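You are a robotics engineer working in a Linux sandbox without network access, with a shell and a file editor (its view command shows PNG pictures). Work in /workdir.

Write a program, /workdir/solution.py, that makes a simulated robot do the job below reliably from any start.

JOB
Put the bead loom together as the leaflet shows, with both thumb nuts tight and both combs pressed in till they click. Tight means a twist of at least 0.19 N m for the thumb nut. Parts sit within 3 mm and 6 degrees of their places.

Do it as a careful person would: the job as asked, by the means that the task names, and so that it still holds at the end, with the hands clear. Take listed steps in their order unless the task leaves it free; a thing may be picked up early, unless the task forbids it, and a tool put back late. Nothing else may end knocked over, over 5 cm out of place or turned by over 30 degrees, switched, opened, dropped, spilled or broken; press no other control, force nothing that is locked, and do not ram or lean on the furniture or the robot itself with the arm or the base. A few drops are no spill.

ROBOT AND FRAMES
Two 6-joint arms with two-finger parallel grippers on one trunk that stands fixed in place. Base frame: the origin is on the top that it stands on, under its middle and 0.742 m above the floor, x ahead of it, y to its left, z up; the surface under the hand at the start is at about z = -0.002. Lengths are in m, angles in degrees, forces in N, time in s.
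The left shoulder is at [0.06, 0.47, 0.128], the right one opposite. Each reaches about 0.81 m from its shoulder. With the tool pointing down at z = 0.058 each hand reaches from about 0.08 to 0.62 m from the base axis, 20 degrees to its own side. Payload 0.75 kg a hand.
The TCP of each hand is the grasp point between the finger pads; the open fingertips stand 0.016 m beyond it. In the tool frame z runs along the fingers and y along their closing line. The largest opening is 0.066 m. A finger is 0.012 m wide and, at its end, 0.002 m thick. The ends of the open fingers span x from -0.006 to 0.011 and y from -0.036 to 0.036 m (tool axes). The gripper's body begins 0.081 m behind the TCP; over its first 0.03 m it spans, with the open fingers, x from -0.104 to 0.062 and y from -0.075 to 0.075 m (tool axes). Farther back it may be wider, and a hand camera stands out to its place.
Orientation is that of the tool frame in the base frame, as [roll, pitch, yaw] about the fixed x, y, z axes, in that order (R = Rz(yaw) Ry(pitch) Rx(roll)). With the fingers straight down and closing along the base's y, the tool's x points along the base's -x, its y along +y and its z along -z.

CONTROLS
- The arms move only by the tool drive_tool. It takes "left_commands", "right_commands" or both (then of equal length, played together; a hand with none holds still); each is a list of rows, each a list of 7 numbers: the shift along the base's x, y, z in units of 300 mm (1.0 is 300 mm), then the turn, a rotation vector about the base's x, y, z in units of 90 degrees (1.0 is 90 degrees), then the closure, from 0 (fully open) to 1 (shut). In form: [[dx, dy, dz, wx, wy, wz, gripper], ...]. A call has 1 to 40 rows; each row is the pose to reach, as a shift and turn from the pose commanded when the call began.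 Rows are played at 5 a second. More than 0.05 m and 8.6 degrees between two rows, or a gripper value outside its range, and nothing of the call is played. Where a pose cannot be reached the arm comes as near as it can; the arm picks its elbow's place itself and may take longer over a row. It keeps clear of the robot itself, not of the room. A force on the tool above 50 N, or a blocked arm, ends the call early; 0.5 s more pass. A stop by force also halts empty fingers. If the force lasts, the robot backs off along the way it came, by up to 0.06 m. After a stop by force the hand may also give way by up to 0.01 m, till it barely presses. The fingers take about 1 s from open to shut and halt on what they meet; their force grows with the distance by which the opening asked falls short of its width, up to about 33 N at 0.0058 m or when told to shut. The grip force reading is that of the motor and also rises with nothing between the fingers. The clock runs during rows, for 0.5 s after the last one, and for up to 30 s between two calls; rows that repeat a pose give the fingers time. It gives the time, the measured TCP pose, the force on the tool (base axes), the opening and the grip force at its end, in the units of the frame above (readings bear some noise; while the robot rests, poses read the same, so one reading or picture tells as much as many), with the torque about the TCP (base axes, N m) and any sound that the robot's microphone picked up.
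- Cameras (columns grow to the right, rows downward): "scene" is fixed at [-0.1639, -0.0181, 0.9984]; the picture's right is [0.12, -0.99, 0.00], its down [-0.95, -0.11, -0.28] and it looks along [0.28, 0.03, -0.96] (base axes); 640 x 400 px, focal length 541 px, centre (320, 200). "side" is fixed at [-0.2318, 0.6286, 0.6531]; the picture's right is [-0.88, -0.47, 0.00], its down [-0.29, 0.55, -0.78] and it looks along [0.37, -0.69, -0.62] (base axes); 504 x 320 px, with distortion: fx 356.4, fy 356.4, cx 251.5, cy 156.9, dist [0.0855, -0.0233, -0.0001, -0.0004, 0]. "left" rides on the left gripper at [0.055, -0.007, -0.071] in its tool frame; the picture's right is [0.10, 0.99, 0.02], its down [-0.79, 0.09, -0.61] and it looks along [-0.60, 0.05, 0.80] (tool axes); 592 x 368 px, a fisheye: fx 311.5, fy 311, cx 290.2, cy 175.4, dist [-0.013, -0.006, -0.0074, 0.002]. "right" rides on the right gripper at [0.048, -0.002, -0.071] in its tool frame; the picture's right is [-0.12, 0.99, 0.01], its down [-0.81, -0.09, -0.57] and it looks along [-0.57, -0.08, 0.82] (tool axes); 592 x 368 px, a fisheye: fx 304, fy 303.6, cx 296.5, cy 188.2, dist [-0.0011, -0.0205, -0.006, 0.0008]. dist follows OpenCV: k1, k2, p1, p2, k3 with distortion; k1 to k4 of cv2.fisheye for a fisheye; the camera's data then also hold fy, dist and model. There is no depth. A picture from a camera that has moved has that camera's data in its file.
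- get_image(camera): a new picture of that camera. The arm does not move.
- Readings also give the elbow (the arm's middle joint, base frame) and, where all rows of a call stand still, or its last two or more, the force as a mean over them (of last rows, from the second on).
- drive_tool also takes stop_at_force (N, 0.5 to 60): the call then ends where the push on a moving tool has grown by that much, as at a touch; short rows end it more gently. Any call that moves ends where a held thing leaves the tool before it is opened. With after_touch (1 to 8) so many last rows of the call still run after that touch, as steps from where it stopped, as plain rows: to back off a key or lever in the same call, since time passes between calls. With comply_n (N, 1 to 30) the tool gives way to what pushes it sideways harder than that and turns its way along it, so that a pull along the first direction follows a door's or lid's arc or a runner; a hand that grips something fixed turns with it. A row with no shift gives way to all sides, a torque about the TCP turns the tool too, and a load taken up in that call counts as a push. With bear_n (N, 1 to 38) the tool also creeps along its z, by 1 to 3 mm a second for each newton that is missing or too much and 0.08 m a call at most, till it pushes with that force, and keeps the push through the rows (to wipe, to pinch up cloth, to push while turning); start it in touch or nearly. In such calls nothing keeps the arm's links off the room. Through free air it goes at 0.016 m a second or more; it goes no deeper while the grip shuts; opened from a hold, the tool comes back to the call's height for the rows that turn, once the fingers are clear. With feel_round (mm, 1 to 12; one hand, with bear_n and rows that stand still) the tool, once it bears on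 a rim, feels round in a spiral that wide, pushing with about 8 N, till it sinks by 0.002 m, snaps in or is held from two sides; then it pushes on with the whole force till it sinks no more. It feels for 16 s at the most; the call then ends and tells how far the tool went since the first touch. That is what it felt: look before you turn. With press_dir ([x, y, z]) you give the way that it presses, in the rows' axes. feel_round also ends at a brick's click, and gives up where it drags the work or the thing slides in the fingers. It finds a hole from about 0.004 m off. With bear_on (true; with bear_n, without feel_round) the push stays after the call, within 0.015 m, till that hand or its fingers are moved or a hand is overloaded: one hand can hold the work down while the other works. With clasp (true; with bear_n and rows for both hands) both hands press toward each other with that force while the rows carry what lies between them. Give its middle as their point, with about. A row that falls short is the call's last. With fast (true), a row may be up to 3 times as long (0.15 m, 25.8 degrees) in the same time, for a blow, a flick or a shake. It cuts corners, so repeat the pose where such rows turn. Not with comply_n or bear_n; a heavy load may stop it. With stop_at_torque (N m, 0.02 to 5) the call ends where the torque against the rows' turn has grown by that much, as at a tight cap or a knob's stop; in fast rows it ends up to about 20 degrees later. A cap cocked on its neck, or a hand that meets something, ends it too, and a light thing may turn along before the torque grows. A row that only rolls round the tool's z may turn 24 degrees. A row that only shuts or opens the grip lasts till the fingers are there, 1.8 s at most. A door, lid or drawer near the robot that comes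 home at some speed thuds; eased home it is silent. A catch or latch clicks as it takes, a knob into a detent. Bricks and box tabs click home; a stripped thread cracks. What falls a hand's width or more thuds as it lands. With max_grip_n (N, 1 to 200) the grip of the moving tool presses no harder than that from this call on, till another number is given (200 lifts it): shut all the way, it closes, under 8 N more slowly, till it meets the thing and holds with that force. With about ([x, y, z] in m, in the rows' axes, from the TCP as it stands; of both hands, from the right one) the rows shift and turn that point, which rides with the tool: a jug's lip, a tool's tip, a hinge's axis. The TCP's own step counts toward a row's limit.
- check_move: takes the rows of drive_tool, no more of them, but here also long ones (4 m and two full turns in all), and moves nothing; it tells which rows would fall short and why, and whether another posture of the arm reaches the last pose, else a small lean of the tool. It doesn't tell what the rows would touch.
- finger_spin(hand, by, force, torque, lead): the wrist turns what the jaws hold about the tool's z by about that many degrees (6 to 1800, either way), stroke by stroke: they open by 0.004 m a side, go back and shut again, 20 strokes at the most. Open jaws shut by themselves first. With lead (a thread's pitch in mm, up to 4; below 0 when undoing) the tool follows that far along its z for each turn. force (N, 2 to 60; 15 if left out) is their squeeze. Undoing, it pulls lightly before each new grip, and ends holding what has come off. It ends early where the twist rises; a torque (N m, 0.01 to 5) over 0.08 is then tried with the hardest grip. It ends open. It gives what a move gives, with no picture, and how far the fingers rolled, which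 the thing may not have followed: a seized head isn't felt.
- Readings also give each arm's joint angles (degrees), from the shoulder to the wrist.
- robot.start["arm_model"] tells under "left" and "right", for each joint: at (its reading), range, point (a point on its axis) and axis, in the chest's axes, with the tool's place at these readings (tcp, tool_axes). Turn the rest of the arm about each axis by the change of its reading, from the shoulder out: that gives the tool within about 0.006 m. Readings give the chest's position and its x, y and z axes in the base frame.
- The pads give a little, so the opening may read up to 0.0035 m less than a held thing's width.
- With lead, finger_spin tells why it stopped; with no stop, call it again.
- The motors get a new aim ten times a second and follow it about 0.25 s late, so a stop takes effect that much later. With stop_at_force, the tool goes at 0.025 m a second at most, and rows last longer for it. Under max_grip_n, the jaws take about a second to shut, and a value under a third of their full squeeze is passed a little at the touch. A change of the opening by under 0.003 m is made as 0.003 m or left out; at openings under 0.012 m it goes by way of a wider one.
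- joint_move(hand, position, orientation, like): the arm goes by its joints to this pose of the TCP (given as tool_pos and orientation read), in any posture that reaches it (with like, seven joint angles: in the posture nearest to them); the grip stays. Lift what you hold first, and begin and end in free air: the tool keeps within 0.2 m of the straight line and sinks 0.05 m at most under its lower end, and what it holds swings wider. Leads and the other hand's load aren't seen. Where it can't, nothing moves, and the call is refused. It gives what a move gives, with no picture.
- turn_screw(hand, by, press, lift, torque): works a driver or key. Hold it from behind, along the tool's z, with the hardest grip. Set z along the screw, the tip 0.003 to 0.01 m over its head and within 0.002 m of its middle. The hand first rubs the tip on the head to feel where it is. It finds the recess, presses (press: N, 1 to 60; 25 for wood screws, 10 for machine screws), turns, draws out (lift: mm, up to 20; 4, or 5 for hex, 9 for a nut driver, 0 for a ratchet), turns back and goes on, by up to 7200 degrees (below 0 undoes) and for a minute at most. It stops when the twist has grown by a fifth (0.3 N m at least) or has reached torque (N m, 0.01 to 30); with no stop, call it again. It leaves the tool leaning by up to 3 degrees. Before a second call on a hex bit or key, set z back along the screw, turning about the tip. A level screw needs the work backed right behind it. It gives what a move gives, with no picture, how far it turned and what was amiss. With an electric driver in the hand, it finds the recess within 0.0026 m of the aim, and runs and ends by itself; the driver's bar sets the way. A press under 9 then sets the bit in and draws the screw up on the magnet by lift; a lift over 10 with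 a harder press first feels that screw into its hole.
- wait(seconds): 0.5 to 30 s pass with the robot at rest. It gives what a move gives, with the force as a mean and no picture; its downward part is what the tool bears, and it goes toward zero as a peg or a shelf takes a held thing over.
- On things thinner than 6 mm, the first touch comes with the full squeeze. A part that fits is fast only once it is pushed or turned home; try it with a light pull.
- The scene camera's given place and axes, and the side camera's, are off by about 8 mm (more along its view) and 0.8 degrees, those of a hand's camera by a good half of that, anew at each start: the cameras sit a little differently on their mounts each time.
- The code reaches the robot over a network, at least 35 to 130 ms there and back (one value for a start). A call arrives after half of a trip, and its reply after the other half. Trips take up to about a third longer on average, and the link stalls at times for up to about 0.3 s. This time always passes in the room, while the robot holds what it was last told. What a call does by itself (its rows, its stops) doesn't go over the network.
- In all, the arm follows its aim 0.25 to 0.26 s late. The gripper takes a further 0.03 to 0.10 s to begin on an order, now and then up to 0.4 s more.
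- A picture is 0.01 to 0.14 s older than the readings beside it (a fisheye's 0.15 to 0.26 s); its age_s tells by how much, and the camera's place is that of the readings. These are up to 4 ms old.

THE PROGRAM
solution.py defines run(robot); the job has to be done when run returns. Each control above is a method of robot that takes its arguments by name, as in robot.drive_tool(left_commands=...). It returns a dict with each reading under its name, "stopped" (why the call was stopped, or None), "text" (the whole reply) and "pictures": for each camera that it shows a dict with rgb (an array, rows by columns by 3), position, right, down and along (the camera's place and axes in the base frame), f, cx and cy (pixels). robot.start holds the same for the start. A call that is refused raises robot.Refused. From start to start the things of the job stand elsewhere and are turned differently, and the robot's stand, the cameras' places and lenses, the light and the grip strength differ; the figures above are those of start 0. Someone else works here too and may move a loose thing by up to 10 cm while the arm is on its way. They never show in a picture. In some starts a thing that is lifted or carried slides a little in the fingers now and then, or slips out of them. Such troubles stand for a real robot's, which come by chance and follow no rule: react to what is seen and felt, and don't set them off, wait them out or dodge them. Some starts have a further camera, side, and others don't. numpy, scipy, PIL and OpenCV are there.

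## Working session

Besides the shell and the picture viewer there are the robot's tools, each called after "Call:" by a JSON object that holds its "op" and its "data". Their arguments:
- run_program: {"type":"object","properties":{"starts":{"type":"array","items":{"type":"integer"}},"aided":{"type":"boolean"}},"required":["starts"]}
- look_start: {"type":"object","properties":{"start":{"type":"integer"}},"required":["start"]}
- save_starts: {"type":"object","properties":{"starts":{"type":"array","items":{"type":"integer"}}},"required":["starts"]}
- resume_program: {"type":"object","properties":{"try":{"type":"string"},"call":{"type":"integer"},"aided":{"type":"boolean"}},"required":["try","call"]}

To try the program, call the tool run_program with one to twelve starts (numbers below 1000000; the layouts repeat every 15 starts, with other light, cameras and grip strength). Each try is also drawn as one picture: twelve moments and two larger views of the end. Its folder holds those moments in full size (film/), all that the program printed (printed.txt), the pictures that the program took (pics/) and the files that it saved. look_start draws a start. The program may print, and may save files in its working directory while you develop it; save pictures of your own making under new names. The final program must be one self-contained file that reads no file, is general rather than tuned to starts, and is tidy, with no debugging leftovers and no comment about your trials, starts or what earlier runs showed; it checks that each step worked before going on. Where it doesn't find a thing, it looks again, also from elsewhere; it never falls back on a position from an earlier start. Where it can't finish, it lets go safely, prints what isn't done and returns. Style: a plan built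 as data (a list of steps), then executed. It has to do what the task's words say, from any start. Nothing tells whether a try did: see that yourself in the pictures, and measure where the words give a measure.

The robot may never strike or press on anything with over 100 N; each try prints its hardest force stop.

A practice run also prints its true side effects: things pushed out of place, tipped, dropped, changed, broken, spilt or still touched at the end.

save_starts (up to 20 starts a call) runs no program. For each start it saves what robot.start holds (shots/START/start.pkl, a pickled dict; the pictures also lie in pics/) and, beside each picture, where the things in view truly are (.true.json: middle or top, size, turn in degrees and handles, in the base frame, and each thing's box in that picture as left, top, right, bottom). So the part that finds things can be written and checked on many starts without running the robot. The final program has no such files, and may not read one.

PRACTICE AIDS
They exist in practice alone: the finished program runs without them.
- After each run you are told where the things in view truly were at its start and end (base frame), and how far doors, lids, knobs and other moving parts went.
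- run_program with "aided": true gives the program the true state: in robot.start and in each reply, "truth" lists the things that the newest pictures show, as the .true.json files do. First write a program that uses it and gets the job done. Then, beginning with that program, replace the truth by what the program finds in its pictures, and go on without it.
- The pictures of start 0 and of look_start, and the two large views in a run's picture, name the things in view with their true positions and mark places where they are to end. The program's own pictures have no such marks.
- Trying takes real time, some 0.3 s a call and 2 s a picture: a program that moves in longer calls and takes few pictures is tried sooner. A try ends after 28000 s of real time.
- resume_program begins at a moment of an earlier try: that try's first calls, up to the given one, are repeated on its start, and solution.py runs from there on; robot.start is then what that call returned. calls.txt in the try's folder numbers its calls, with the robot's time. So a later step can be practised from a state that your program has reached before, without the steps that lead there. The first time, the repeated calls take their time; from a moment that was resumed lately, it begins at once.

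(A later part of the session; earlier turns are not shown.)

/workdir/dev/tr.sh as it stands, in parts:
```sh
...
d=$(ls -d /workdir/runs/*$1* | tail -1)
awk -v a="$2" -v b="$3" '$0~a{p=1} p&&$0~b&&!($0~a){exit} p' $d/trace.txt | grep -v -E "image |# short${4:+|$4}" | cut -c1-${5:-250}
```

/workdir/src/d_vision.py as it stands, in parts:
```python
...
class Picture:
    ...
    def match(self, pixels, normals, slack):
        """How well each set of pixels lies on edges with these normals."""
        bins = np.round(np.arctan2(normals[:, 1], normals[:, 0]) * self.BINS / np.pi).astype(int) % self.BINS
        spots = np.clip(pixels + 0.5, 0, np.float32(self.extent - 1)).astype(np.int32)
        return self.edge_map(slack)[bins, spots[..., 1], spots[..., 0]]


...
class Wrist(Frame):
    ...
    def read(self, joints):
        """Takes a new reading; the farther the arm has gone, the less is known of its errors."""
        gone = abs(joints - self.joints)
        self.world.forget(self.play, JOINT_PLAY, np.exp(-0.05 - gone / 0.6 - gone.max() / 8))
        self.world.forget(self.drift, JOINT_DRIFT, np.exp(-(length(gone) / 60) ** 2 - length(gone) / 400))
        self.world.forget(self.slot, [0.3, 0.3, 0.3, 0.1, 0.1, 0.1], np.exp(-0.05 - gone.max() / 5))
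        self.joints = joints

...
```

```bash
cd /workdir && cat > dev/br.py <<'EOF'
# brief trace: br.py run from to  -> compact
import sys,re,glob
d=sorted(glob.glob(f'/workdir/runs/*{sys.argv[1]}'))[-1]; L=open(d+'/trace.txt').read().split('\n'); opt=sys.argv[4] if len(sys.argv)>4 else ''
a=next(i for i,l in enumerate(L) if re.search(sys.argv[2],l)); b=next((i for i,l in enumerate(L) if i>a and re.search(sys.argv[3],l)),len(L))
out=[]
def nums(s): return re.sub(r'(-?\d+\.\d*)',lambda m:f'{float(m.group(1)):.1f}',re.sub(r'\s+',' ',s).replace('[ ','[').replace(' ]',']'))
for l in L[a:b]:
    s=l.strip()
    if s.startswith('# '):
        if s.startswith('# short') and 's' not in opt: continue
        if s.startswith('# at') and 'a' not in opt: continue
        out.append(('\n' if re.match('# (STEP|sweep|TROUBLE)',s) else '')+nums(s[2:]))
    elif s.startswith('TRUE'):
        m=re.match(r"TRUE \('(.*?)', \((.*?)\), (.*?), (.*?)\)",s)
        if 'T' in opt or ('B' in opt and 'base' in m.group(1)): out.append(f"<{m.group(1).split()[-1]} {','.join(str(round(float(x)*1e3)) for x in m.group(2).split(','))} {float(m.group(3)):.0f} {m.group(4)}>")
    elif s.startswith('fit'):
        if 'f' in opt: out.append(s)
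    elif ' image ' in s: out.append('P'+s.split()[-1])
    elif re.match(r'\d+ check',s): out.append('c')
    elif re.match(r'\d+ ',s):
        m=re.match(r'(\d+) +(\S+)(.*?) t=\S+ p=\[(.*?)\] F=\[(.*?)\] Mz=(\S+) w=(\S+) (.*)',s+' ')
        if not m: out.append(s[:200]); continue
        n,h,o,p,F,Mz,w,rest=m.groups(); rest=re.sub(r'stopped in row (\d+) \(\w+ hand\): ',r'STOP\1 ',rest).strip()[:90]
        if 'v' in opt: out.append(f"\n{n}:{h.split('=')[-1]}{o} ({','.join(f'{float(x)*1e3:.1f}' for x in p.split(','))}) F({','.join(f'{float(x):.0f}' for x in F.split(','))}) M{Mz} w{float(w)*1e3:.1f} {rest}")
        elif 'torque' in o: out.append(f"{n}:M{Mz} w{float(w)*1e3:.1f} {rest}".strip())
        elif 'bear' in o or rest: out.append(f"{n}:{o.strip()} F{F.split(',')[2]} {rest}".strip())
    else: out.append(s)
print(' | '.join(out))
EOF
python3 dev/br.py 010_start0 "STEP right end" "STEP right comb" B
```

```text
STEP right end | c | grip 25.1 91.1 [0.0 -0.0 -57.3] [6.9 4.5 57.3] | P2 | P3 | P4 | in hand [-0.2 -0.1 0.2 0.1 -0.1 0.1] | P5 | P6 | hover [1.2 -1.8 20.5 -0.1 -1.1 0.1] | trimmed [0.6 0.2 19.5 0.4 -0.7 -0.1] | touch [0.9 -1.6 17.7 0.3 -0.5 -0.0] | 28:bear_n=4 feel_round=3 F 3.8 STOP5 it sank and bears again, or is held from two sides [sync] ['the right tool went sinc | <base 138,9,24 -85 0> | P7 | felt [-0.5 -0.4 0.6 -0.5 0.1 0.0] | down [-0.3 -0.1 0.7 -0.3 0.0 0.0] | 31:bear_n=8 F 11.6 | pressed [-0.3 -0.1 0.7 -0.3 0.0 0.0] | P8 | seen [-0.4 0.2 -0.0 -0.6 0.0 -0.2] | P9 | seated [0.3 0.1 0.0 0.1 0.6 -0.2] | 
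STEP left end | c | grip 17.4 -82.1 [0.0 0.0 -57.3] [6.9 -4.5 57.5] | P10 | P11 | P12 | in hand [0.2 -0.1 -0.0 -0.1 -0.1 -0.1] | P13 | P14 | hover [0.9 0.1 20.2 -0.2 0.1 -0.1] | trimmed [-0.1 0.4 17.3 0.2 0.2 0.1] | touch [-0.5 0.6 12.7 0.3 -0.1 -0.0] | down [-0.5 0.8 1.1 0.1 -0.1 -0.1] | 62:bear_n=8 F 11.4 | pressed [-0.5 0.8 1.1 0.1 -0.1 -0.1] | P15 | seen [-0.7 -0.4 0.3 0.3 -0.1 0.4] | P16 | seated [0.7 1.0 1.3 -0.1 -0.1 0.3] | 
STEP right nut | c | grip 0.1 60.9 [0.0 -0.0 -57.3] [2.2 3.9 17.7] | P17 | P18 | P19 | in hand [0.0 0.1 0.4 -0.6 1.3 0.0] | P20 | P21 | hover [0.0 1.4 15.1 0.1 -0.2 0.1] | trimmed [0.2 0.3 13.0 0.2 -0.1 0.1] | touch [0.3 -0.2 6.9 0.1 0.0 -0.1] | 94:bear_n=4 F 6.8 | P22 | borne [0.2 -0.2 6.8 -0.8 -0.0 0.1] | P23 | seated [0.2 0.3 5.6 0.4 -0.7 0.1] | 
sweep 40 | <base 136,7,24 -86 0> | 104:M0.03 w26.2 | <base 137,9,24 -86 0> | 108:M0.0 w26.6 | 112:M0.0 w24.7 | <base 137,11,24 -86 0> | 116:M-0.03 w26.2 | 120:M-0.05 w26.2 | 124:M0.01 w26.6 | P24 | spun [0.0 -0.1 5.4 -1.5 -1.4 120.1] | 
sweep 40 | <base 135,10,24 -86 0> | 132:M0.0 w26.2 | <base 136,12,24 -86 0> | <base 137,13,24 -86 0> | 136:M0.02 w26.2 | <base 138,14,24 -86 0> | 140:M-0.02 w26.2 | 144:M0.03 w26.6 | <base 137,15,24 -86 0> | <base 138,16,24 -86 0> | 148:M-0.02 w26.2 | <base 138,15,24 -86 0> | 152:M-0.01 w26.2 | <base 137,17,24 -86 0> | P25 | spun [0.3 -0.2 3.6 -0.6 -1.0 120.1] | 
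sweep 28 | <base 136,16,24 -87 0> | 160:M0.0 w26.6 | <base 137,18,24 -87 0> | <base 136,18,24 -87 0> | 164:M0.05 w26.2 | <base 136,17,24 -87 0> | <base 137,18,24 -86 0> | 168:M0.19 w26.2 | <base 137,19,24 -87 0> | 172:M-0.01 w26.2 | <base 136,20,24 -87 0> | 176:M0.02 w26.6 STOP9 the torque grew by the amount asked [sync] | <base 136,21,24 -87 0> | P26 | snug [-0.1 -0.1 3.0 -1.1 -1.2 120.1] | turned 26.4 | <base 135,21,24 -87 0> | turned 24.2 | turned 22.5 | turned 20.6 | turned 18.5 | turned 16.2 | <base 134,21,24 -87 0> | turned 14.5 | turned 12.5 | turned 10.7 | turned 8.6 | turned 6.6 | turned 4.3 | turned 2.8 | turned 0.5 | turned -1.6 | turned -3.4 | turned -5.8 | turned -7.8 | turned -9.7 | turned -11.3 | turned -13.8 | turned -15.7 | P27 | 
STEP left nut | c | grip 0.1 -81.8 [0.0 0.0 -57.3] [0.0 -4.5 17.7] | P28 | P29 | P30 | in hand [-0.2 -0.1 0.7 0.7 1.2 -0.0] | P31 | P32 | hover [-0.7 -0.4 12.6 0.2 -0.4 -0.3] | trimmed [-0.6 -0.1 10.3 0.2 -0.6 0.1] | <base 133,21,24 -87 0> | touch [-1.5 0.7 6.6 -0.1 -0.2 -0.1] | 233:bear_n=4 F 6.6 | P33 | borne [-0.1 0.2 5.9 0.6 0.6 -0.2] | P34 | seated [0.6 0.2 6.0 1.7 -0.8 -0.2] | 
sweep 40 | <base 135,23,24 -88 0> | 243:M-0.01 w26.6 | <base 135,21,24 -88 0> | 247:M-0.02 w26.2 | 251:M0.11 w26.2 | <base 132,22,24 -87 0> | 255:M-0.01 w26.2 | <base 133,24,24 -87 0> | 259:M-0.02 w26.6 | <base 133,26,24 -88 0> | <base 132,25,24 -87 0> | 263:M-0.06 w26.2 | P35 | spun [1.0 0.4 5.3 3.3 0.7 -90.2] | 
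sweep 40 | <base 134,27,24 -88 0> | 271:M0.0 w26.2 | <base 133,24,24 -88 0> | 275:M-0.04 w26.2 | <base 132,23,24 -87 0> | <base 132,24,24 -88 0> | 279:M-0.02 w26.2 | <base 132,26,24 -88 0> | <base 132,25,24 -88 0> | 283:M0.05 w26.6 | <base 132,27,24 -88 0> | 287:M-0.01 w26.2 | <base 132,28,24 -88 0> | 291:M0.04 w26.2 | P36 | spun [1.0 0.4 4.0 2.8 2.5 -90.2] | 
sweep 28 | <base 133,29,24 -88 0> | 299:M0.03 w26.2 | <base 133,27,24 -88 0> | 303:M-0.04 w26.2 | 307:M-0.02 w26.2 | 311:M0.01 w26.6 | 315:M0.01 w26.2 | 319:M-0.04 w26.2 | P37 | spun [1.2 0.1 3.2 2.8 0.7 -90.2] | 
sweep 28 | 327:M0.01 w26.2 | 331:M-0.01 w26.6 | 335:M-0.05 w26.2 | <base 131,24,24 -88 0> | 339:M-0.02 w26.2 | 343:M0.07 w26.2 | 347:M0.0 w26.6 | P38 | spun [0.9 0.3 1.8 1.8 -1.3 -90.1] | 
sweep 28 | 355:M-0.02 w26.2 | 359:M-0.02 w26.2 | 363:M0.05 w26.2 | 367:M-0.04 w26.6 | 371:M-0.02 w26.2 | 375:M0.0 w26.2 | P39 | spun [0.4 0.1 0.3 1.2 -2.1 -90.1] | 
sweep 28 | <base 134,26,24 -89 0> | 383:M0.06 w26.2 | 387:M0.03 w26.6 | 391:M0.05 w26.6 | <base 134,25,24 -89 0> | 395:M0.18 w26.6 | 399:M0.2 w26.2 | 403:M0.09 w26.2 | P40 | spun [0.4 0.6 0.6 1.9 -1.4 -90.2] | 
sweep 28 | 411:M-0.1 w26.6 STOP4 the torque grew by the amount asked [sync] | P41 | snug [0.5 0.6 0.8 2.5 -0.1 -90.2] | 417:M-0.28 w25.8 STOP3 the torque grew by the amount asked [sync] | turned 26.9 | P42
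```

```bash
cd /workdir && python3 dev/br.py 010_start0 "^166 " "^180 " vaT | sed -e 's/<end[^>]*> | //g'; python3 dev/br.py 010_start0 "^389 " "^420 " vaT| sed -e 's/<end[^>]*> | //g';  python3 dev/br.py 010_start0 "STEP right comb" "zzz" B
```

```text
166:4 fast=True (138.0,-33.0,41.6) F(-2,-10,-0) M0.04 w35.3  | at [-1.1 0.3 5.0 0.3 -0.1 -0.1] | 
167:1 max_grip_n=10 (138.3,-33.1,41.6) F(-2,-8,0) M0.07 w26.2  | <base 137,18,24 -86 0> | <nut 140,-35,37 144 0> | 
168:10 stop_at_torque=0.12 (139.9,-31.8,40.6) F(0,6,7) M0.19 w26.2  | <base 137,19,24 -87 0> | <nut 140,-34,37 91 0> | 
169:1 (143.4,-33.0,41.0) F(1,3,9) M0.16 w34.6  | 
170:4 fast=True (136.6,-33.3,41.4) F(-1,-10,0) M0.01 w35.3  | at [0.2 0.6 5.2 0.1 -1.0 0.1] | 
171:1 max_grip_n=10 (137.3,-33.0,41.2) F(-1,-5,0) M-0.01 w26.2  | <nut 139,-34,37 90 0> | 
172:10 stop_at_torque=0.12 (139.1,-30.6,41.3) F(1,6,6) M-0.01 w26.2  | <base 136,20,24 -87 0> | <nut 139,-32,37 34 0> | 
173:1 (140.6,-31.5,40.6) F(1,4,7) M0.06 w35.0  | 
174:4 fast=True (136.8,-32.1,40.9) F(-1,-8,-0) M0.0 w35.3  | at [0.1 -0.6 5.7 -0.2 -0.5 0.2] | 
175:1 max_grip_n=10 (137.2,-32.0,41.0) F(-2,-7,0) M0.02 w26.6  | <nut 138,-33,37 34 0> | 
176:10 stop_at_torque=0.12 (138.4,-30.5,40.8) F(-0,-1,-1) M0.02 w26.6 STOP9 the torque grew by the amount asked [sync] | <base 136,21,24 -87 0> | <nut 139,-31,37 -7 0> | 
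177:1 (138.5,-30.0,40.7) F(1,4,1) M0.0 w34.6  | 
178:4 fast=True (137.6,-35.3,40.9) F(-1,-7,-3) M0.0 w34.6  | P26 | snug [-0.1 -0.1 3.0 -1.1 -1.2 120.1]

389:4 fast=True (146.0,79.6,44.0) F(-1,-0,9) M-0.19 w34.2  | at [-0.7 -1.1 3.0 0.3 1.1 0.3] | 
390:1 max_grip_n=10 (145.8,79.0,44.2) F(1,-3,6) M0.05 w26.6  | <nut 133,78,34 159 0> | 
391:10 stop_at_torque=0.12 (142.3,79.5,43.5) F(-2,4,0) M0.05 w26.6  | <nut 133,78,34 115 0> | 
392:1 (142.3,79.5,43.5) F(-1,7,0) M0.01 w34.6  | 
393:4 fast=True (145.1,79.4,43.7) F(0,-2,5) M-0.04 w34.6  | <base 134,25,24 -89 0> | <nut 136,-27,37 -52 0> | at [0.1 -0.8 3.2 0.5 0.6 0.2] | 
394:1 max_grip_n=10 (145.4,79.2,43.7) F(-1,0,3) M0.01 w26.6  | <nut 133,78,34 114 0> | 
395:10 stop_at_torque=0.12 (143.0,79.9,43.4) F(2,8,-1) M0.18 w26.6  | <nut 133,78,34 111 0> | 
396:1 (140.6,80.8,43.5) F(-1,8,7) M0.15 w34.2  | 
397:4 fast=True (145.4,78.0,43.7) F(-2,-1,3) M0.03 w34.6  | at [-0.3 0.6 3.1 0.9 0.7 -0.2] | 
398:1 max_grip_n=10 (146.2,78.0,43.7) F(0,7,0) M0.02 w26.2  | 
399:10 stop_at_torque=0.12 (143.3,80.9,43.6) F(3,6,0) M0.2 w26.2  | <nut 133,78,34 98 0> | 
400:1 (140.1,81.0,43.6) F(-0,6,5) M0.08 w35.0  | <nut 133,77,34 98 0> | 
401:4 fast=True (145.0,78.8,43.8) F(-1,3,1) M0.0 w35.3  | at [0.2 -0.2 3.0 0.6 0.6 -0.2] | 
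402:1 max_grip_n=10 (145.8,78.5,43.6) F(0,3,0) M0.02 w26.2  | 
403:10 stop_at_torque=0.12 (142.6,80.5,43.5) F(1,10,-0) M0.09 w26.2  | <nut 133,77,34 97 0> | 
404:1 (139.5,81.1,43.4) F(-0,3,4) M0.05 w35.3  | 
405:3 fast=True (141.8,77.3,43.7) F(-1,3,2) M-0.02 w35.3  | P40 | spun [0.4 0.6 0.6 1.9 -1.4 -90.2] | 
407:1 (143.9,78.2,54.9) F(0,0,-6) M-0.05 w35.3  | 
408:3 (143.4,80.6,47.1) F(1,-1,3) M0.06 w35.3  | 
sweep 28 | 
409:3 fast=True (145.1,79.9,46.5) F(0,-1,2) M-0.02 w35.3  | at [0.9 -0.2 0.8 0.1 0.7 0.3] | 
410:1 max_grip_n=10 (144.2,80.8,45.3) F(1,1,4) M-0.04 w26.6  | <nut 133,78,34 97 0> | 
411:10 stop_at_torque=0.12 (144.2,79.7,44.7) F(0,2,1) M-0.1 w26.6 STOP4 the torque grew by the amount asked [sync] | 
412:1 (144.2,79.7,44.7) F(-0,2,-0) M-0.09 w34.6  | 
413:2 fast=True (146.0,78.8,44.8) F(-1,1,-0) M0.02 w34.6  | P41 | snug [0.5 0.6 0.8 2.5 -0.1 -90.2] | 
415:2 (144.3,80.2,44.8) F(0,-2,-1) M-0.05 w34.6  | 
416:1 max_grip_n=200 (144.5,80.3,44.8) F(-0,-3,-0) M-0.03 w25.8  | 
417:30 stop_at_torque=0.25 (144.4,80.3,44.8) F(-1,2,1) M-0.28 w25.8 STOP3 the torque grew by the amount asked [sync] | turned 26.9 | 
418:1 (144.3,80.3,44.8) F(-0,2,-1) M-0.09 w34.6  | 
419:7 (144.7,80.1,83.0) F(0,-0,-5) M-0.04 w34.6 

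STEP right comb | c | grip 13.4 90.7 [0.0 -0.0 -57.3] [0.0 4.5 27.6] | P43 | P44 | P45 | in hand [0.7 0.2 -0.4 -0.8 -0.8 0.0] | P46 | P47 | hover [1.9 -1.1 7.9 -0.2 -0.4 0.0] | trimmed [0.0 0.1 6.3 0.1 0.1 -0.2] | touch [0.5 -0.2 1.2 0.4 -0.1 -0.1] | down [0.5 0.3 1.1 0.6 -0.1 -0.1] | 449:bear_n=15 F 18.7 | pressed [0.4 0.5 1.0 0.9 -0.2 -0.1] | 450:bear_n=26 F 30.5 | pressed [0.5 0.9 0.8 1.6 -0.3 -0.1] | 451:bear_n=38 F 42.4 ['heard: snap'] | pressed [0.8 1.7 -0.5 2.5 -0.5 -0.1] | P48 | seen [-1.4 -0.2 1.4 1.0 1.9 0.2] | 453: F 1.6 STOP1 the force on the tool passed its limit at 51 N (the readings are from after the stop | P49 | seated [-1.5 -2.4 -2.9 -1.4 2.1 -0.1] | 
STEP left comb | c | grip 3.5 -82.1 [0.0 0.0 -57.3] [0.0 -4.5 27.6] | P50 | P51 | P52 | in hand [-0.8 -0.2 1.1 0.6 -0.4 0.6] | P53 | P54 | hover [1.7 1.0 8.7 -0.4 0.0 -0.0] | trimmed [-0.3 -0.3 7.7 -0.7 0.3 0.1] | touch [-0.2 0.3 2.0 -0.4 -0.0 0.0] | down [-0.4 0.2 0.3 -0.6 -0.1 0.2] | 480:bear_n=15 F 18.5 | pressed [-0.4 -0.0 0.2 -1.1 -0.3 0.1] | 481:bear_n=26 F 27.3 ['heard: snap'] | pressed [-0.1 -0.4 -0.7 -1.7 -0.5 -0.0] | P55 | seen [1.4 0.8 -1.7 0.2 -2.1 -0.2] | P56 | seated [-1.0 -1.4 -8.8 -1.1 -0.3 -0.0] | 
STEP right roller | c | grip 20.3 0.5 [0.0 -0.0 -57.3] [0.0 -4.5 11.2] | P57 | P58 | P59 | in hand [-0.6 -0.1 -0.5 -0.0 -0.3 0.6] | P60 | P61 | hover [0.5 0.7 14.9 0.6 0.6 -0.1] | trimmed [0.2 0.2 14.8 0.4 0.7 -0.1] | touch [0.0 -0.4 8.1 0.2 0.1 -0.2] | down [0.2 -0.2 -0.3 0.5 -0.1 -0.2] | 512:bear_n=10 F 14.0 | pressed [0.2 -0.0 -0.3 0.5 -0.1 -0.2] | 513:bear_n=18 F 22.4 | pressed [0.6 0.9 -0.3 0.8 -0.1 0.0] | 514:bear_n=28 F 30.8 | pressed [0.7 1.4 -0.5 1.2 -0.2 0.0] | P62 | seen [0.3 0.0 0.6 1.3 0.3 0.0] | 518: F -5.4 ['heard: pop'] | <base 134,37,24 -89 0> | P63 | seated [0.4 0.7 -10.2 -1.1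 0.2 0.1] | 
STEP left roller | c | c | c | grip 52.4 8.0 [-0.7 5.0 -57.1] [-1.0 -4.5 11.8] | P64 | P65 | P66 | in hand [0.2 -0.0 -0.1 -0.0 0.1 0.2] | P67 | P68 | hover [-0.8 0.6 17.0 -0.1 0.0 -0.1] | trimmed [-0.0 0.3 15.8 -0.3 -0.2 -0.0] | touch [-1.5 0.3 9.6 0.0 0.3 0.2] | down [-1.4 0.2 0.5 -0.0 0.1 0.3] | 544:bear_n=10 F 14.2 | pressed [-1.4 -0.0 0.5 -0.1 0.1 0.2] | 545:bear_n=18 F 21.3 | pressed [-1.4 -0.4 0.5 -0.4 0.0 0.2] | 546:bear_n=28 F 29.8 | <base 134,36,24 -89 0> | pressed [-1.5 -0.8 -0.3 -0.9 -0.1 0.2] | P69 | seen [-0.8 -0.1 0.3 -1.0 -0.0 -0.2] | <base 134,32,24 -89 0> | P70 | seated [0.9 3.8 0.9 3.5 0.2 0.6] | 
STEP right spool | c | grip 1.1 19.8 [0.0 -0.0 -57.3] [4.2 1.5 33.8] | P71 | P72 | P73 | in hand [-0.4 -0.0 0.3 -0.1 0.2 0.0] | P74 | P75 | hover [-0.2 0.0 35.0 -0.6 -0.1 -0.4] | trimmed [-0.2 0.0 35.0 -0.6 -0.1 -0.4] | touch [-0.0 -0.3 26.4 -0.2 0.1 0.2] | down [-0.1 0.4 0.3 -0.2 0.3 0.5] | P76 | seen [-0.7 0.3 0.7 -0.5 0.2 0.3] | P77 | seated [0.0 0.8 0.5 -0.2 -0.5 0.3] | P78 | 
```

```bash
cd /workdir && python3 dev/br.py 010_start7 "STEP left end" "STEP right nut" T;  python3 dev/br.py 010_start7 "STEP right nut" "STEP left nut" | sed -e 's/ w2[56].[0-9] |//g'; python3 dev/br.py 010_start7 "# snug" "STEP" v | grep -o -E "M[-0-9.]+|turned [-0-9.]+|heard.*" | tr '\n' ' '; python3 dev/br.py 010_start7 "# snug" "STEP" T | grep -o -E "<(nut|base)[^>]*>"| tr '\n' ' '
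```

```text
STEP left end | c | grip 17.0 -81.8 [-0.0 0.0 -57.3] [6.6 -4.5 55.1] | <end 122,279,39 8 0> | P9 | P10 | <end 112,280,39 9 0> | <end 111,282,39 11 0> | 39: F 3.0 STOP4 the force on the tool passed its limit at 55 N (the readings are from after the stop | <end 112,280,39 11 0> | 40: F 5.2 STOP5 the force on the tool passed its limit at 65 N (the readings are from after the stop | 41: F 3.2 STOP6 the force on the tool passed its limit at 51 N (the readings are from after the stop | <end 113,278,39 11 0> | 42: F 4.2 STOP5 the force on the tool passed its limit at 57 N (the readings are from after the stop | <end 113,277,39 10 0> | <end 114,282,39 11 0> | <end 118,283,39 11 0> | 
TROUBLE the fingers missed it | <end 97,280,39 11 0> | <roller 107,329,19 -82 0> | <comb 39,243,20 8 0> | <nut 24,317,20 98 0> | <board 112,288,7 -82 0> | P11

STEP right nut | c | grip 0.4 64.3 [0.0 -0.0 -57.3] [2.2 3.9 17.4] | 50: F -3.4 STOP7 the arm was blocked (upper arm on something outside) [sync] ['the right upper arm le | P12 | 52: F 4.7 ['the right upper arm leant on something, up to 5 N', 'hardest press of base, trunk or arm | P13 | 54: F 5.4 ['hardest press of base, trunk or arm so far: 38 N'] | 55: F 5.6 ['hardest press of base, trunk or arm so far: 38 N'] | 56:max_grip_n=200 F 6.9 ['hardest press of base, trunk or arm so far: 38 N'] | 57: F -6.7 ['hardest press of base, trunk or arm so far: 38 N'] | 58: F -8.0 ['hardest press of base, trunk or arm so far: 38 N'] | P14 | in hand [0.1 -0.1 0.2 0.8 1.7 -0.0] | 60: F 3.1 ['hardest press of base, trunk or arm so far: 38 N'] | P15 | 62: F 3.7 ['hardest press of base, trunk or arm so far: 38 N'] | 63: F 4.2 ['hardest press of base, trunk or arm so far: 38 N'] | P16 | hover [-0.8 0.0 11.7 -0.1 -0.1 0.0] | 65: F 2.8 ['hardest press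 of base, trunk or arm so far: 38 N'] | 66: F 2.4 ['hardest press of base, trunk or arm so far: 38 N'] | trimmed [-0.1 0.4 9.6 0.1 -0.1 0.2] | 67: F 13.2 ['hardest press of base, trunk or arm so far: 38 N'] | touch [-0.3 -0.1 6.0 0.1 0.0 0.0] | 68:bear_n=4 F 7.0 ['hardest press of base, trunk or arm so far: 38 N'] | P17 | borne [-0.2 0.5 5.5 -0.5 1.0 -0.1] | 70: F -0.4 ['hardest press of base, trunk or arm so far: 38 N'] | 71: F -5.2 ['hardest press of base, trunk or arm so far: 38 N'] | 72: F -4.9 ['hardest press of base, trunk or arm so far: 38 N'] | P18 | seated [-0.2 -0.3 5.1 -0.7 -1.8 -0.1] | 74: F 1.1 ['hardest press of base, trunk or arm so far: 38 N'] | 75: F 4.1 ['hardest press of base, trunk or arm so far: 38 N'] | 76: F 2.6 ['hardest press of base, trunk or arm so far: 38 N'] | 
sweep 44 | 77:fast=True F 0.0 ['hardest press of base, trunk or arm so far: 38 N'] | 78:max_grip_n=10 F 0.7 ['hardest press of base, trunk or arm so far: 38 N'] | 79:M-0.01 w24.8 ['hardest press of base, trunk or arm so far: 38 N'] | 80: F -0.5 ['hardest press of base, trunk or arm so far: 38 N'] | 81:fast=True F 0.4 ['hardest press of base, trunk or arm so far: 38 N'] | 82:max_grip_n=10 F 0.1 ['hardest press of base, trunk or arm so far: 38 N'] | 83:M-0.03 w25.2 ['hardest press of base, trunk or arm so far: 38 N'] | 84: F -0.5 ['hardest press of base, trunk or arm so far: 38 N'] | 85:fast=True F -1.4 ['hardest press of base, trunk or arm so far: 38 N'] | 86:max_grip_n=10 F 0.5 ['hardest press of base, trunk or arm so far: 38 N'] | 87:M0.0 w24.8 ['hardest press of base, trunk or arm so far: 38 N'] | 88: F -0.8 ['hardest press of base, trunk or arm so far: 38 N'] | 89:fast=True F 1.6 ['hardest press of base, trunk or arm so far: 38 N'] | 90:max_grip_n=10 F 1.3 ['hardest press of base, trunk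 or arm so far: 38 N'] | 91:M-0.01 w24.8 ['hardest press of base, trunk or arm so far: 38 N'] | 92: F -0.9 ['hardest press of base, trunk or arm so far: 38 N'] | 93:fast=True F 0.0 ['hardest press of base, trunk or arm so far: 38 N'] | 94:max_grip_n=10 F 3.1 ['hardest press of base, trunk or arm so far: 38 N'] | 95:M0.01 w24.8 ['hardest press of base, trunk or arm so far: 38 N'] | 96: F 0.9 ['hardest press of base, trunk or arm so far: 38 N'] | 97:fast=True F -0.4 ['hardest press of base, trunk or arm so far: 38 N'] | 98:max_grip_n=10 F 1.1 ['hardest press of base, trunk or arm so far: 38 N'] | 99:M0.02 w24.8 ['hardest press of base, trunk or arm so far: 38 N'] | 100: F -0.2 ['hardest press of base, trunk or arm so far: 38 N'] | 101:fast=True F 1.3 ['hardest press of base, trunk or arm so far: 38 N'] | P19 | spun [0.9 -0.5 6.4 -2.4 -1.7 119.9] | 103: F -6.3 ['hardest press of base, trunk or arm so far: 38 N'] | 104: F 3.4 ['hardest press of base, trunk or arm so far: 38 N'] | 105: F 1.0 ['hardest press of base, trunk or arm so far: 38 N'] | 
sweep 44 | 106:fast=True F -0.7 ['hardest press of base, trunk or arm so far: 38 N'] | 107:max_grip_n=10 F 1.8 ['hardest press of base, trunk or arm so far: 38 N'] | 108:M0.0 w24.8 ['hardest press of base, trunk or arm so far: 38 N'] | 109: F 1.3 ['hardest press of base, trunk or arm so far: 38 N'] | 110:fast=True F -1.7 ['hardest press of base, trunk or arm so far: 38 N'] | 111:max_grip_n=10 F 1.0 ['hardest press of base, trunk or arm so far: 38 N'] | 112:M0.04 w24.8 ['hardest press of base, trunk or arm so far: 38 N'] | 113: F 2.5 ['hardest press of base, trunk or arm so far: 38 N'] | 114:fast=True F -0.5 ['hardest press of base, trunk or arm so far: 38 N'] | 115:max_grip_n=10 F 4.5 ['hardest press of base, trunk or arm so far: 38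 N'] | 116:M0.03 w24.8 ['hardest press of base, trunk or arm so far: 38 N'] | 117: F 0.2 ['hardest press of base, trunk or arm so far: 38 N'] | 118:fast=True F 0.2 ['hardest press of base, trunk or arm so far: 38 N'] | 119:max_grip_n=10 F 0.9 ['hardest press of base, trunk or arm so far: 38 N'] | 120:M0.02 w24.5 ['hardest press of base, trunk or arm so far: 38 N'] | 121: F 0.8 ['hardest press of base, trunk or arm so far: 38 N'] | 122:fast=True F -0.1 ['hardest press of base, trunk or arm so far: 38 N'] | 123:max_grip_n=10 F 2.6 ['hardest press of base, trunk or arm so far: 38 N'] | 124:M0.03 w24.5 ['hardest press of base, trunk or arm so far: 38 N'] | 125: F -1.5 ['hardest press of base, trunk or arm so far: 38 N'] | 126:fast=True F 0.8 ['hardest press of base, trunk or arm so far: 38 N'] | 127:max_grip_n=10 F -0.3 ['hardest press of base, trunk or arm so far: 38 N'] | 128:M0.03 w24.8 ['hardest press of base, trunk or arm so far: 38 N'] | 129: F 3.4 ['hardest press of base, trunk or arm so far: 38 N'] | 130:fast=True F -1.4 ['hardest press of base, trunk or arm so far: 38 N'] | P20 | spun [0.7 -1.0 4.5 -3.4 -0.5 119.9] | 132: F -5.3 ['hardest press of base, trunk or arm so far: 38 N'] | 133: F 3.9 ['hardest press of base, trunk or arm so far: 38 N'] | 
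sweep 44 | 134:fast=True F -0.7 ['hardest press of base, trunk or arm so far: 38 N'] | 135:max_grip_n=10 F 3.4 ['hardest press of base, trunk or arm so far: 38 N'] | 136:M0.03 w24.5 ['hardest press of base, trunk or arm so far: 38 N'] | 137: F 1.0 ['hardest press of base, trunk or arm so far: 38 N'] | 138:fast=True F -0.4 ['hardest press of base, trunk or arm so far: 38 N'] | 139:max_grip_n=10 F 1.4 ['hardest press of base, trunk or arm so far: 38 N'] | 140:M0.06 w24.5 ['hardest press of base, trunk or arm so far: 38 N'] | 141: F 1.5 ['hardest press of base, trunk or arm so far: 38 N'] | 142:fast=True F -0.6 ['hardest press of base, trunk or arm so far: 38 N'] | 143:max_grip_n=10 F 0.9 ['hardest press of base, trunk or arm so far: 38 N'] | 144:M0.02 w24.8 ['hardest press of base, trunk or arm so far: 38 N'] | 145: F -0.6 ['hardest press of base, trunk or arm so far: 38 N'] | 146:fast=True F 0.2 ['hardest press of base, trunk or arm so far: 38 N'] | 147:max_grip_n=10 F 0.9 ['hardest press of base, trunk or arm so far: 38 N'] | 148:M-0.03 w24.8 ['hardest press of base, trunk or arm so far: 38 N'] | 149: F 0.8 ['hardest press of base, trunk or arm so far: 38 N'] | 150:fast=True F -0.1 ['hardest press of base, trunk or arm so far: 38 N'] | 151:max_grip_n=10 F 2.1 ['hardest press of base, trunk or arm so far: 38 N'] | 152:M-0.02 w24.8 ['hardest press of base, trunk or arm so far: 38 N'] | 153: F 1.3 ['hardest press of base, trunk or arm so far: 38 N'] | 154:fast=True F 1.0 ['hardest press of base, trunk or arm so far: 38 N'] | 155:max_grip_n=10 F 1.8 ['hardest press of base, trunk or arm so far: 38 N'] | 156:M0.01 w24.8 ['hardest press of base, trunk or arm so far: 38 N'] | 157: F 3.6 ['hardest press of base, trunk or arm so far: 38 N'] | 158:fast=True F 0.6 ['hardest press of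 base, trunk or arm so far: 38 N'] | P21 | spun [0.7 -0.4 3.2 -2.2 -1.6 119.9] | 160: F -5.4 ['hardest press of base, trunk or arm so far: 38 N'] | 161: F 3.7 ['hardest press of base, trunk or arm so far: 38 N'] | 162: F -0.2 ['hardest press of base, trunk or arm so far: 38 N'] | 163: F 0.3 ['hardest press of base, trunk or arm so far: 38 N'] | 
sweep 36 | 164:fast=True F 0.5 ['hardest press of base, trunk or arm so far: 38 N'] | 165:max_grip_n=10 F 0.4 ['hardest press of base, trunk or arm so far: 38 N'] | 166:M0.04 w24.8 ['hardest press of base, trunk or arm so far: 38 N'] | 167: F 1.4 ['hardest press of base, trunk or arm so far: 38 N'] | 168:fast=True F -0.9 ['hardest press of base, trunk or arm so far: 38 N'] | 169:max_grip_n=10 F -0.6 ['hardest press of base, trunk or arm so far: 38 N'] | 170:M0.0 w25.2 ['hardest press of base, trunk or arm so far: 38 N'] | 171: F 1.6 ['hardest press of base, trunk or arm so far: 38 N'] | 172:fast=True F -1.5 ['hardest press of base, trunk or arm so far: 38 N'] | 173:max_grip_n=10 F -0.1 ['hardest press of base, trunk or arm so far: 38 N'] | 174:M-0.01 w24.8 ['hardest press of base, trunk or arm so far: 38 N'] | 175: F 0.1 ['hardest press of base, trunk or arm so far: 38 N'] | 176:fast=True F -0.8 ['hardest press of base, trunk or arm so far: 38 N'] | 177:max_grip_n=10 F 0.0 ['hardest press of base, trunk or arm so far: 38 N'] | 178:M0.03 w24.8 ['hardest press of base, trunk or arm so far: 38 N'] | 179: F -1.0 ['hardest press of base, trunk or arm so far: 38 N'] | 180:fast=True F 0.4 ['hardest press of base, trunk or arm so far: 38 N'] | 181:max_grip_n=10 F 2.0 ['hardest press of base, trunk or arm so far: 38 N'] | 182:M0.03 w24.8 ['hardest press of base, trunk or arm so far: 38 N'] | 183: F -0.7 ['hardest press of base, trunk or arm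 so far: 38 N'] | 184:fast=True F 0.1 ['hardest press of base, trunk or arm so far: 38 N'] | 185:max_grip_n=10 F -0.5 ['hardest press of base, trunk or arm so far: 38 N'] | 186:M0.02 w24.5 ['hardest press of base, trunk or arm so far: 38 N'] | 187: F 1.0 ['hardest press of base, trunk or arm so far: 38 N'] | 188:fast=True F 2.1 ['hardest press of base, trunk or arm so far: 38 N'] | P22 | spun [0.4 -0.6 1.6 -1.4 -2.3 119.9] | 190: F -0.2 ['hardest press of base, trunk or arm so far: 38 N'] | 
sweep 36 | 191:fast=True F -0.4 ['hardest press of base, trunk or arm so far: 38 N'] | 192:max_grip_n=10 F 0.1 ['hardest press of base, trunk or arm so far: 38 N'] | 193:M0.03 w24.8 ['hardest press of base, trunk or arm so far: 38 N'] | 194: F 1.9 ['hardest press of base, trunk or arm so far: 38 N'] | 195:fast=True F -1.0 ['hardest press of base, trunk or arm so far: 38 N'] | 196:max_grip_n=10 F -0.1 ['hardest press of base, trunk or arm so far: 38 N'] | 197:M-0.02 w25.2 ['hardest press of base, trunk or arm so far: 38 N'] | 198: F 0.4 ['hardest press of base, trunk or arm so far: 38 N'] | 199:fast=True F -0.8 ['hardest press of base, trunk or arm so far: 38 N'] | 200:max_grip_n=10 F 3.2 ['hardest press of base, trunk or arm so far: 38 N'] | 201:M0.03 w24.8 ['hardest press of base, trunk or arm so far: 38 N'] | 202: F -1.2 ['hardest press of base, trunk or arm so far: 38 N'] | 203:fast=True F -0.1 ['hardest press of base, trunk or arm so far: 38 N'] | 204:max_grip_n=10 F 2.4 ['hardest press of base, trunk or arm so far: 38 N'] | 205:M0.01 w24.8 ['hardest press of base, trunk or arm so far: 38 N'] | 206: F 1.7 ['hardest press of base, trunk or arm so far: 38 N'] | 207:fast=True F 1.2 ['hardest press of base, trunk or arm so far: 38 N'] | 208:max_grip_n=10 F 0.5 ['hardest press of base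, trunk or arm so far: 38 N'] | 209:M0.04 w24.8 ['hardest press of base, trunk or arm so far: 38 N'] | 210: F 2.5 ['hardest press of base, trunk or arm so far: 38 N'] | 211:fast=True F -0.9 ['hardest press of base, trunk or arm so far: 38 N'] | 212:max_grip_n=10 F 1.3 ['hardest press of base, trunk or arm so far: 38 N'] | 213:M-0.09 w24.8 STOP3 the torque grew by the amount asked [sync] ['hardest press of base, trunk or arm so | 214: F -0.9 ['hardest press of base, trunk or arm so far: 38 N'] | 215:fast=True F -0.8 ['hardest press of base, trunk or arm so far: 38 N'] | P23 | snug [0.3 -0.4 0.5 -1.0 -2.1 119.9] | 217: F 0.9 ['hardest press of base, trunk or arm so far: 38 N'] | 218:max_grip_n=200 F 3.8 ['hardest press of base, trunk or arm so far: 38 N'] | 219: F -0.4 ['hardest press of base, trunk or arm so far: 38 N'] | turned 34.7 | 220: F 0.3 ['hardest press of base, trunk or arm so far: 38 N'] | turned 32.8 | 221: F 3.1 ['hardest press of base, trunk or arm so far: 38 N'] | turned 31.0 | 222: F 5.4 ['hardest press of base, trunk or arm so far: 38 N'] | turned 29.1 | 223: F 5.2 ['hardest press of base, trunk or arm so far: 38 N'] | turned 27.0 | 224: F 4.4 ['hardest press of base, trunk or arm so far: 38 N'] | turned 25.0 | 225: F 2.1 ['hardest press of base, trunk or arm so far: 38 N'] | turned 23.5 | 226: F 3.7 ['hardest press of base, trunk or arm so far: 38 N'] | turned 21.4 | 227: F 1.4 ['hardest press of base, trunk or arm so far: 38 N'] | turned 19.9 | 228: F 1.5 ['hardest press of base, trunk or arm so far: 38 N'] | turned 17.8 | 229: F 0.7 ['hardest press of base, trunk or arm so far: 38 N'] | turned 15.9 | 230: F 3.7 ['hardest press of base, trunk or arm so far: 38 N'] | turned 14.2 | 231: F 2.5 ['hardest press of base, trunk or arm so far: 38 N'] | turned 12.0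 | 232: F 2.9 ['hardest press of base, trunk or arm so far: 38 N'] | turned 10.2 | 233: F 6.1 ['hardest press of base, trunk or arm so far: 38 N'] | turned 8.1 | 234: F 0.9 ['hardest press of base, trunk or arm so far: 38 N'] | turned 5.0 | 235: F 5.3 ['hardest press of base, trunk or arm so far: 38 N'] | turned 4.2 | 236: F 0.3 ['hardest press of base, trunk or arm so far: 38 N'] | turned 0.6 | 237: F 6.2 ['hardest press of base, trunk or arm so far: 38 N'] | turned 0.3 | 238: F 4.4 ['hardest press of base, trunk or arm so far: 38 N'] | turned -1.3 | 239: F 4.8 ['hardest press of base, trunk or arm so far: 38 N'] | turned -3.3 | 240: F 4.0 ['hardest press of base, trunk or arm so far: 38 N'] | turned -5.5 | 241: F 0.1 ['hardest press of base, trunk or arm so far: 38 N'] | 242: F -5.3 ['hardest press of base, trunk or arm so far: 38 N'] | P24 | 244: F 2.0 ['hardest press of base, trunk or arm so far: 38 N'] | 
STEP right comb | c | grip 14.3 94.8 [0.0 -0.0 -57.3] [0.0 4.5 26.7] | 246: F 4.5 ['hardest press of base, trunk or arm so far: 38 N'] | P25 | 248: F 4.9 ['hardest press of base, trunk or arm so far: 38 N'] | P26 | 250: F 5.0 ['hardest press of base, trunk or arm so far: 38 N'] | 251: F 4.6 ['hardest press of base, trunk or arm so far: 38 N'] | 252: F 4.7 ['hardest press of base, trunk or arm so far: 38 N'] | 253:max_grip_n=200 F 2.3 ['hardest press of base, trunk or arm so far: 38 N'] | 254: F -7.0 ['hardest press of base, trunk or arm so far: 38 N'] | 255: F -6.9 ['hardest press of base, trunk or arm so far: 38 N'] | P27 | in hand [-0.0 -0.1 0.2 0.1 0.0 -0.0] | 257: F 4.4 ['hardest press of base, trunk or arm so far: 38 N'] | P28 | 259: F 2.9 ['hardest press of base, trunk or arm so far: 38 N'] | 260: F 2.6 ['hardest press of base, trunk or arm so far: 38 N'] | P29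 | hover [0.6 -0.5 7.8 -0.0 -0.5 -0.3] | 262: F 2.4 ['hardest press of base, trunk or arm so far: 38 N'] | 263: F 1.0 ['hardest press of base, trunk or arm so far: 38 N'] | 264: F 2.9 ['hardest press of base, trunk or arm so far: 38 N'] | 265: F 3.1 ['hardest press of base, trunk or arm so far: 38 N'] | 266: F 2.5 ['hardest press of base, trunk or arm so far: 38 N'] | trimmed [-0.5 0.1 5.8 0.0 0.0 -0.1] | 267: F 14.3 ['hardest press of base, trunk or arm so far: 38 N'] | touch [-0.4 0.2 5.7 0.1 -0.0 -0.1] | 268:bear_n=4 feel_round=3 F 4.2 STOP5 it sank and bears again, or is held from two sides [sync] ['the right tool went sinc | P30 | felt [-0.2 -0.7 -0.1 -0.8 -0.7 0.1] | 270: F 9.7 ['hardest press of base, trunk or arm so far: 38 N'] | down [-0.2 -0.7 -0.1 -0.8 -0.7 -0.0] | 271:bear_n=15 F 18.2 ['hardest press of base, trunk or arm so far: 38 N'] | pressed [-0.1 -0.4 -0.1 -0.5 -0.7 -0.1] | 272:bear_n=26 F 30.7 ['hardest press of base, trunk or arm so far: 38 N'] | pressed [0.1 -0.1 -0.1 -0.0 -0.8 -0.1] | 273:bear_n=38 F 42.2 ['hardest press of base, trunk or arm so far: 38 N'] | pressed [0.2 0.3 -0.2 0.7 -0.9 -0.1] | P31 | seen [1.0 -0.2 -1.4 0.3 -2.7 0.3] | 275: F 29.7 ['hardest press of base, trunk or arm so far: 38 N'] | 276: F -6.2 ['hardest press of base, trunk or arm so far: 38 N'] | 277: F -6.0 ['hardest press of base, trunk or arm so far: 38 N'] | P32 | seated [-5.0 0.6 -7.8 2.3 2.7 -0.6] | 279: F 1.4 ['hardest press of base, trunk or arm so far: 38 N'] | 
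STEP right roller | c | grip 17.2 5.8 [0.0 -0.0 -57.3] [0.0 -4.5 11.0] | 281: F 5.2 ['hardest press of base, trunk or arm so far: 38 N'] | P33 | 283: F 4.4 ['hardest press of base, trunk or arm so far: 38 N'] | P34 | 285: F 3.9 ['hardest press of base, trunk or arm so far: 38 N'] | 286: F 2.0 ['hardest press of base, trunk or arm so far: 38 N'] | 287: F 16.4 ['hardest press of base, trunk or arm so far: 38 N'] | 288: F 12.7 ['hardest press of base, trunk or arm so far: 38 N'] | 289: F 13.0 ['hardest press of base, trunk or arm so far: 38 N'] | 290: F 12.1 ['hardest press of base, trunk or arm so far: 38 N'] | 291: F 13.3 ['hardest press of base, trunk or arm so far: 38 N'] | 292: F 12.7 ['hardest press of base, trunk or arm so far: 38 N'] | 293:max_grip_n=200 F 12.5 ['hardest press of base, trunk or arm so far: 38 N'] | 294: F -7.3 ['hardest press of base, trunk or arm so far: 38 N'] | 295: F -7.0 ['hardest press of base, trunk or arm so far: 38 N'] | P35 | in hand [-0.1 -0.1 -0.8 0.0 -0.3 -0.5] | 297: F 2.4 ['hardest press of base, trunk or arm so far: 38 N'] | P36 | 299: F 3.3 ['hardest press of base, trunk or arm so far: 38 N'] | 300: F 7.8 ['hardest press of base, trunk or arm so far: 38 N'] | 301: F 11.4 ['hardest press of base, trunk or arm so far: 38 N'] | P37 | hover [-1.4 0.3 17.9 -0.1 -0.3 -0.0] | 303: F 10.9 ['hardest press of base, trunk or arm so far: 38 N'] | 304: F 11.4 ['hardest press of base, trunk or arm so far: 38 N'] | 305: F 7.4 ['hardest press of base, trunk or arm so far: 38 N'] | 306: F 8.6 ['hardest press of base, trunk or arm so far: 38 N'] | 307: F 8.7 ['hardest press of base, trunk or arm so far: 38 N'] | trimmed [-1.1 0.3 17.8 -0.1 -0.3 -0.1] | 308: F 15.5 ['hardest press of base, trunk or arm so far: 38 N'] | touch [-0.3 0.1 14.3 0.2 -0.2 0.7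] | 309:bear_n=4 feel_round=3 F -1.2 STOP5 it sank and bears again, or is held from two sides [sync] ['the right tool went sinc | P38 | felt [-0.9 0.3 6.2 0.7 0.5 -0.0] | 311: F 21.9 ['hardest press of base, trunk or arm so far: 38 N'] | down [-0.8 0.6 4.8 1.1 0.4 0.4] | 312:bear_n=10 F 10.5 ['hardest press of base, trunk or arm so far: 38 N'] | pressed [-0.9 0.4 4.0 1.1 0.4 0.4] | 313:bear_n=18 F 21.0 ['hardest press of base, trunk or arm so far: 38 N'] | pressed [-0.9 0.6 3.5 1.3 0.3 0.4] | 314:bear_n=28 F 29.8 ['hardest press of base, trunk or arm so far: 38 N'] | pressed [-0.8 0.8 3.5 1.5 0.3 0.4] | P39 | seen [-0.1 0.2 4.2 3.5 5.8 -0.1] | 316: F 10.6 ['hardest press of base, trunk or arm so far: 38 N'] | 317: F -6.6 ['hardest press of base, trunk or arm so far: 38 N'] | 318: F -5.7 ['heard: pop', 'hardest press of base, trunk or arm so far: 38 N'] | P40 | seated [0.5 -1.2 -4.6 -9.7 0.5 0.2] | 320: F 1.4 ['hardest press of base, trunk or arm so far: 38 N'] | 
STEP right spool | c | grip 0.6 25.7 [0.0 -0.0 -57.3] [4.2 1.5 32.6] | 322: F 4.2 ['hardest press of base, trunk or arm so far: 38 N'] | P41 | 324: F 4.2 ['hardest press of base, trunk or arm so far: 38 N'] | P42 | 326: F 4.2 ['hardest press of base, trunk or arm so far: 38 N'] | 327: F 1.2 ['hardest press of base, trunk or arm so far: 38 N'] | 328: F 4.7 ['hardest press of base, trunk or arm so far: 38 N'] | 329: F 1.6 ['hardest press of base, trunk or arm so far: 38 N'] | 330:max_grip_n=200 F 4.4 ['hardest press of base, trunk or arm so far: 38 N'] | 331: F -6.5 ['hardest press of base, trunk or arm so far: 38 N'] | 332: F -6.7 ['hardest press of base, trunk or arm so far: 38 N'] | P43 | in hand [-0.3 -0.0 0.1 -0.1 0.1 -0.0] | 334: F -3.2 ['hardest press of base, trunk or arm so far: 38 N'] | P44 | 336: F 3.4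 ['hardest press of base, trunk or arm so far: 38 N'] | 337: F 2.5 ['hardest press of base, trunk or arm so far: 38 N'] | 338: F 1.7 ['hardest press of base, trunk or arm so far: 38 N'] | P45 | hover [-1.2 -0.6 32.1 -0.1 0.6 -0.1] | 340: F 0.9 ['hardest press of base, trunk or arm so far: 38 N'] | 341: F 1.6 ['hardest press of base, trunk or arm so far: 38 N'] | 342: F 1.7 ['hardest press of base, trunk or arm so far: 38 N'] | 343: F 0.8 ['hardest press of base, trunk or arm so far: 38 N'] | 344: F 1.3 ['hardest press of base, trunk or arm so far: 38 N'] | trimmed [0.1 0.1 32.1 -0.0 0.4 0.3] | 345: F 11.0 ['hardest press of base, trunk or arm so far: 38 N'] | touch [-0.0 -0.4 27.6 -0.1 -0.0 -0.1] | 346: F 5.9 ['hardest press of base, trunk or arm so far: 38 N'] | down [0.5 0.9 -0.1 -0.1 -0.1 -0.1] | P46 | seen [-0.4 -0.4 0.1 -0.3 -0.1 -0.2] | 348: F 1.0 ['hardest press of base, trunk or arm so far: 38 N'] | 349: F -5.9 ['hardest press of base, trunk or arm so far: 38 N'] | 350: F -5.8 ['hardest press of base, trunk or arm so far: 38 N'] | P47 | seated [-0.3 0.2 0.4 -0.2 -0.7 -0.2] | 352: F 1.5 ['hardest press of base, trunk or arm so far: 38 N'] | P48 | 
M-0.06 M0.01 M0.12 turned 34.7 M0.18 turned 32.8 M0.14 turned 31.0 M0.18 turned 29.1 M0.23 turned 27.0 M0.26 turned 25.0 M0.31 turned 23.5 M0.35 turned 21.4 M0.4 turned 19.9 M0.4 turned 17.8 M0.45 turned 15.9 M0.42 turned 14.2 M0.51 turned 12.0 M0.49 turned 10.2 M0.5 turned 8.1 M0.24 turned 5.0 M0.54 turned 4.2 M0.19 turned 0.6 M0.51 turned 0.3 M0.58 turned -1.3 M0.6 turned -3.3 M0.55 turned -5.5 M0.05 M0.0 M0.01 <nut 153,-8,32 25 0> <nut 153,-8,32 24 0> <base 169,39,22 -109 0> <nut 153,-8,32 22 0> <nut 153,-8,32 20 0> <nut 153,-8,32 19 0> <nut 153,-8,32 17 0> <nut 153,-8,32 15 0> <nut 153,-8,32 13 0> <nut 153,-8,32 12 0>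 <nut 153,-8,32 10 0> <nut 153,-8,32 9 0> <nut 153,-8,32 8 0> <nut 152,-8,32 7 0> <nut 152,-8,32 6 0> <nut 152,-8,32 5 0> <nut 152,-8,32 4 0> <base 170,38,22 -111 0> <nut 152,-8,32 1 0> <base 171,37,22 -114 0> <nut 151,-8,32 -3 0> <nut 151,-8,32 -4 0> <nut 151,-8,32 -5 0> 
```

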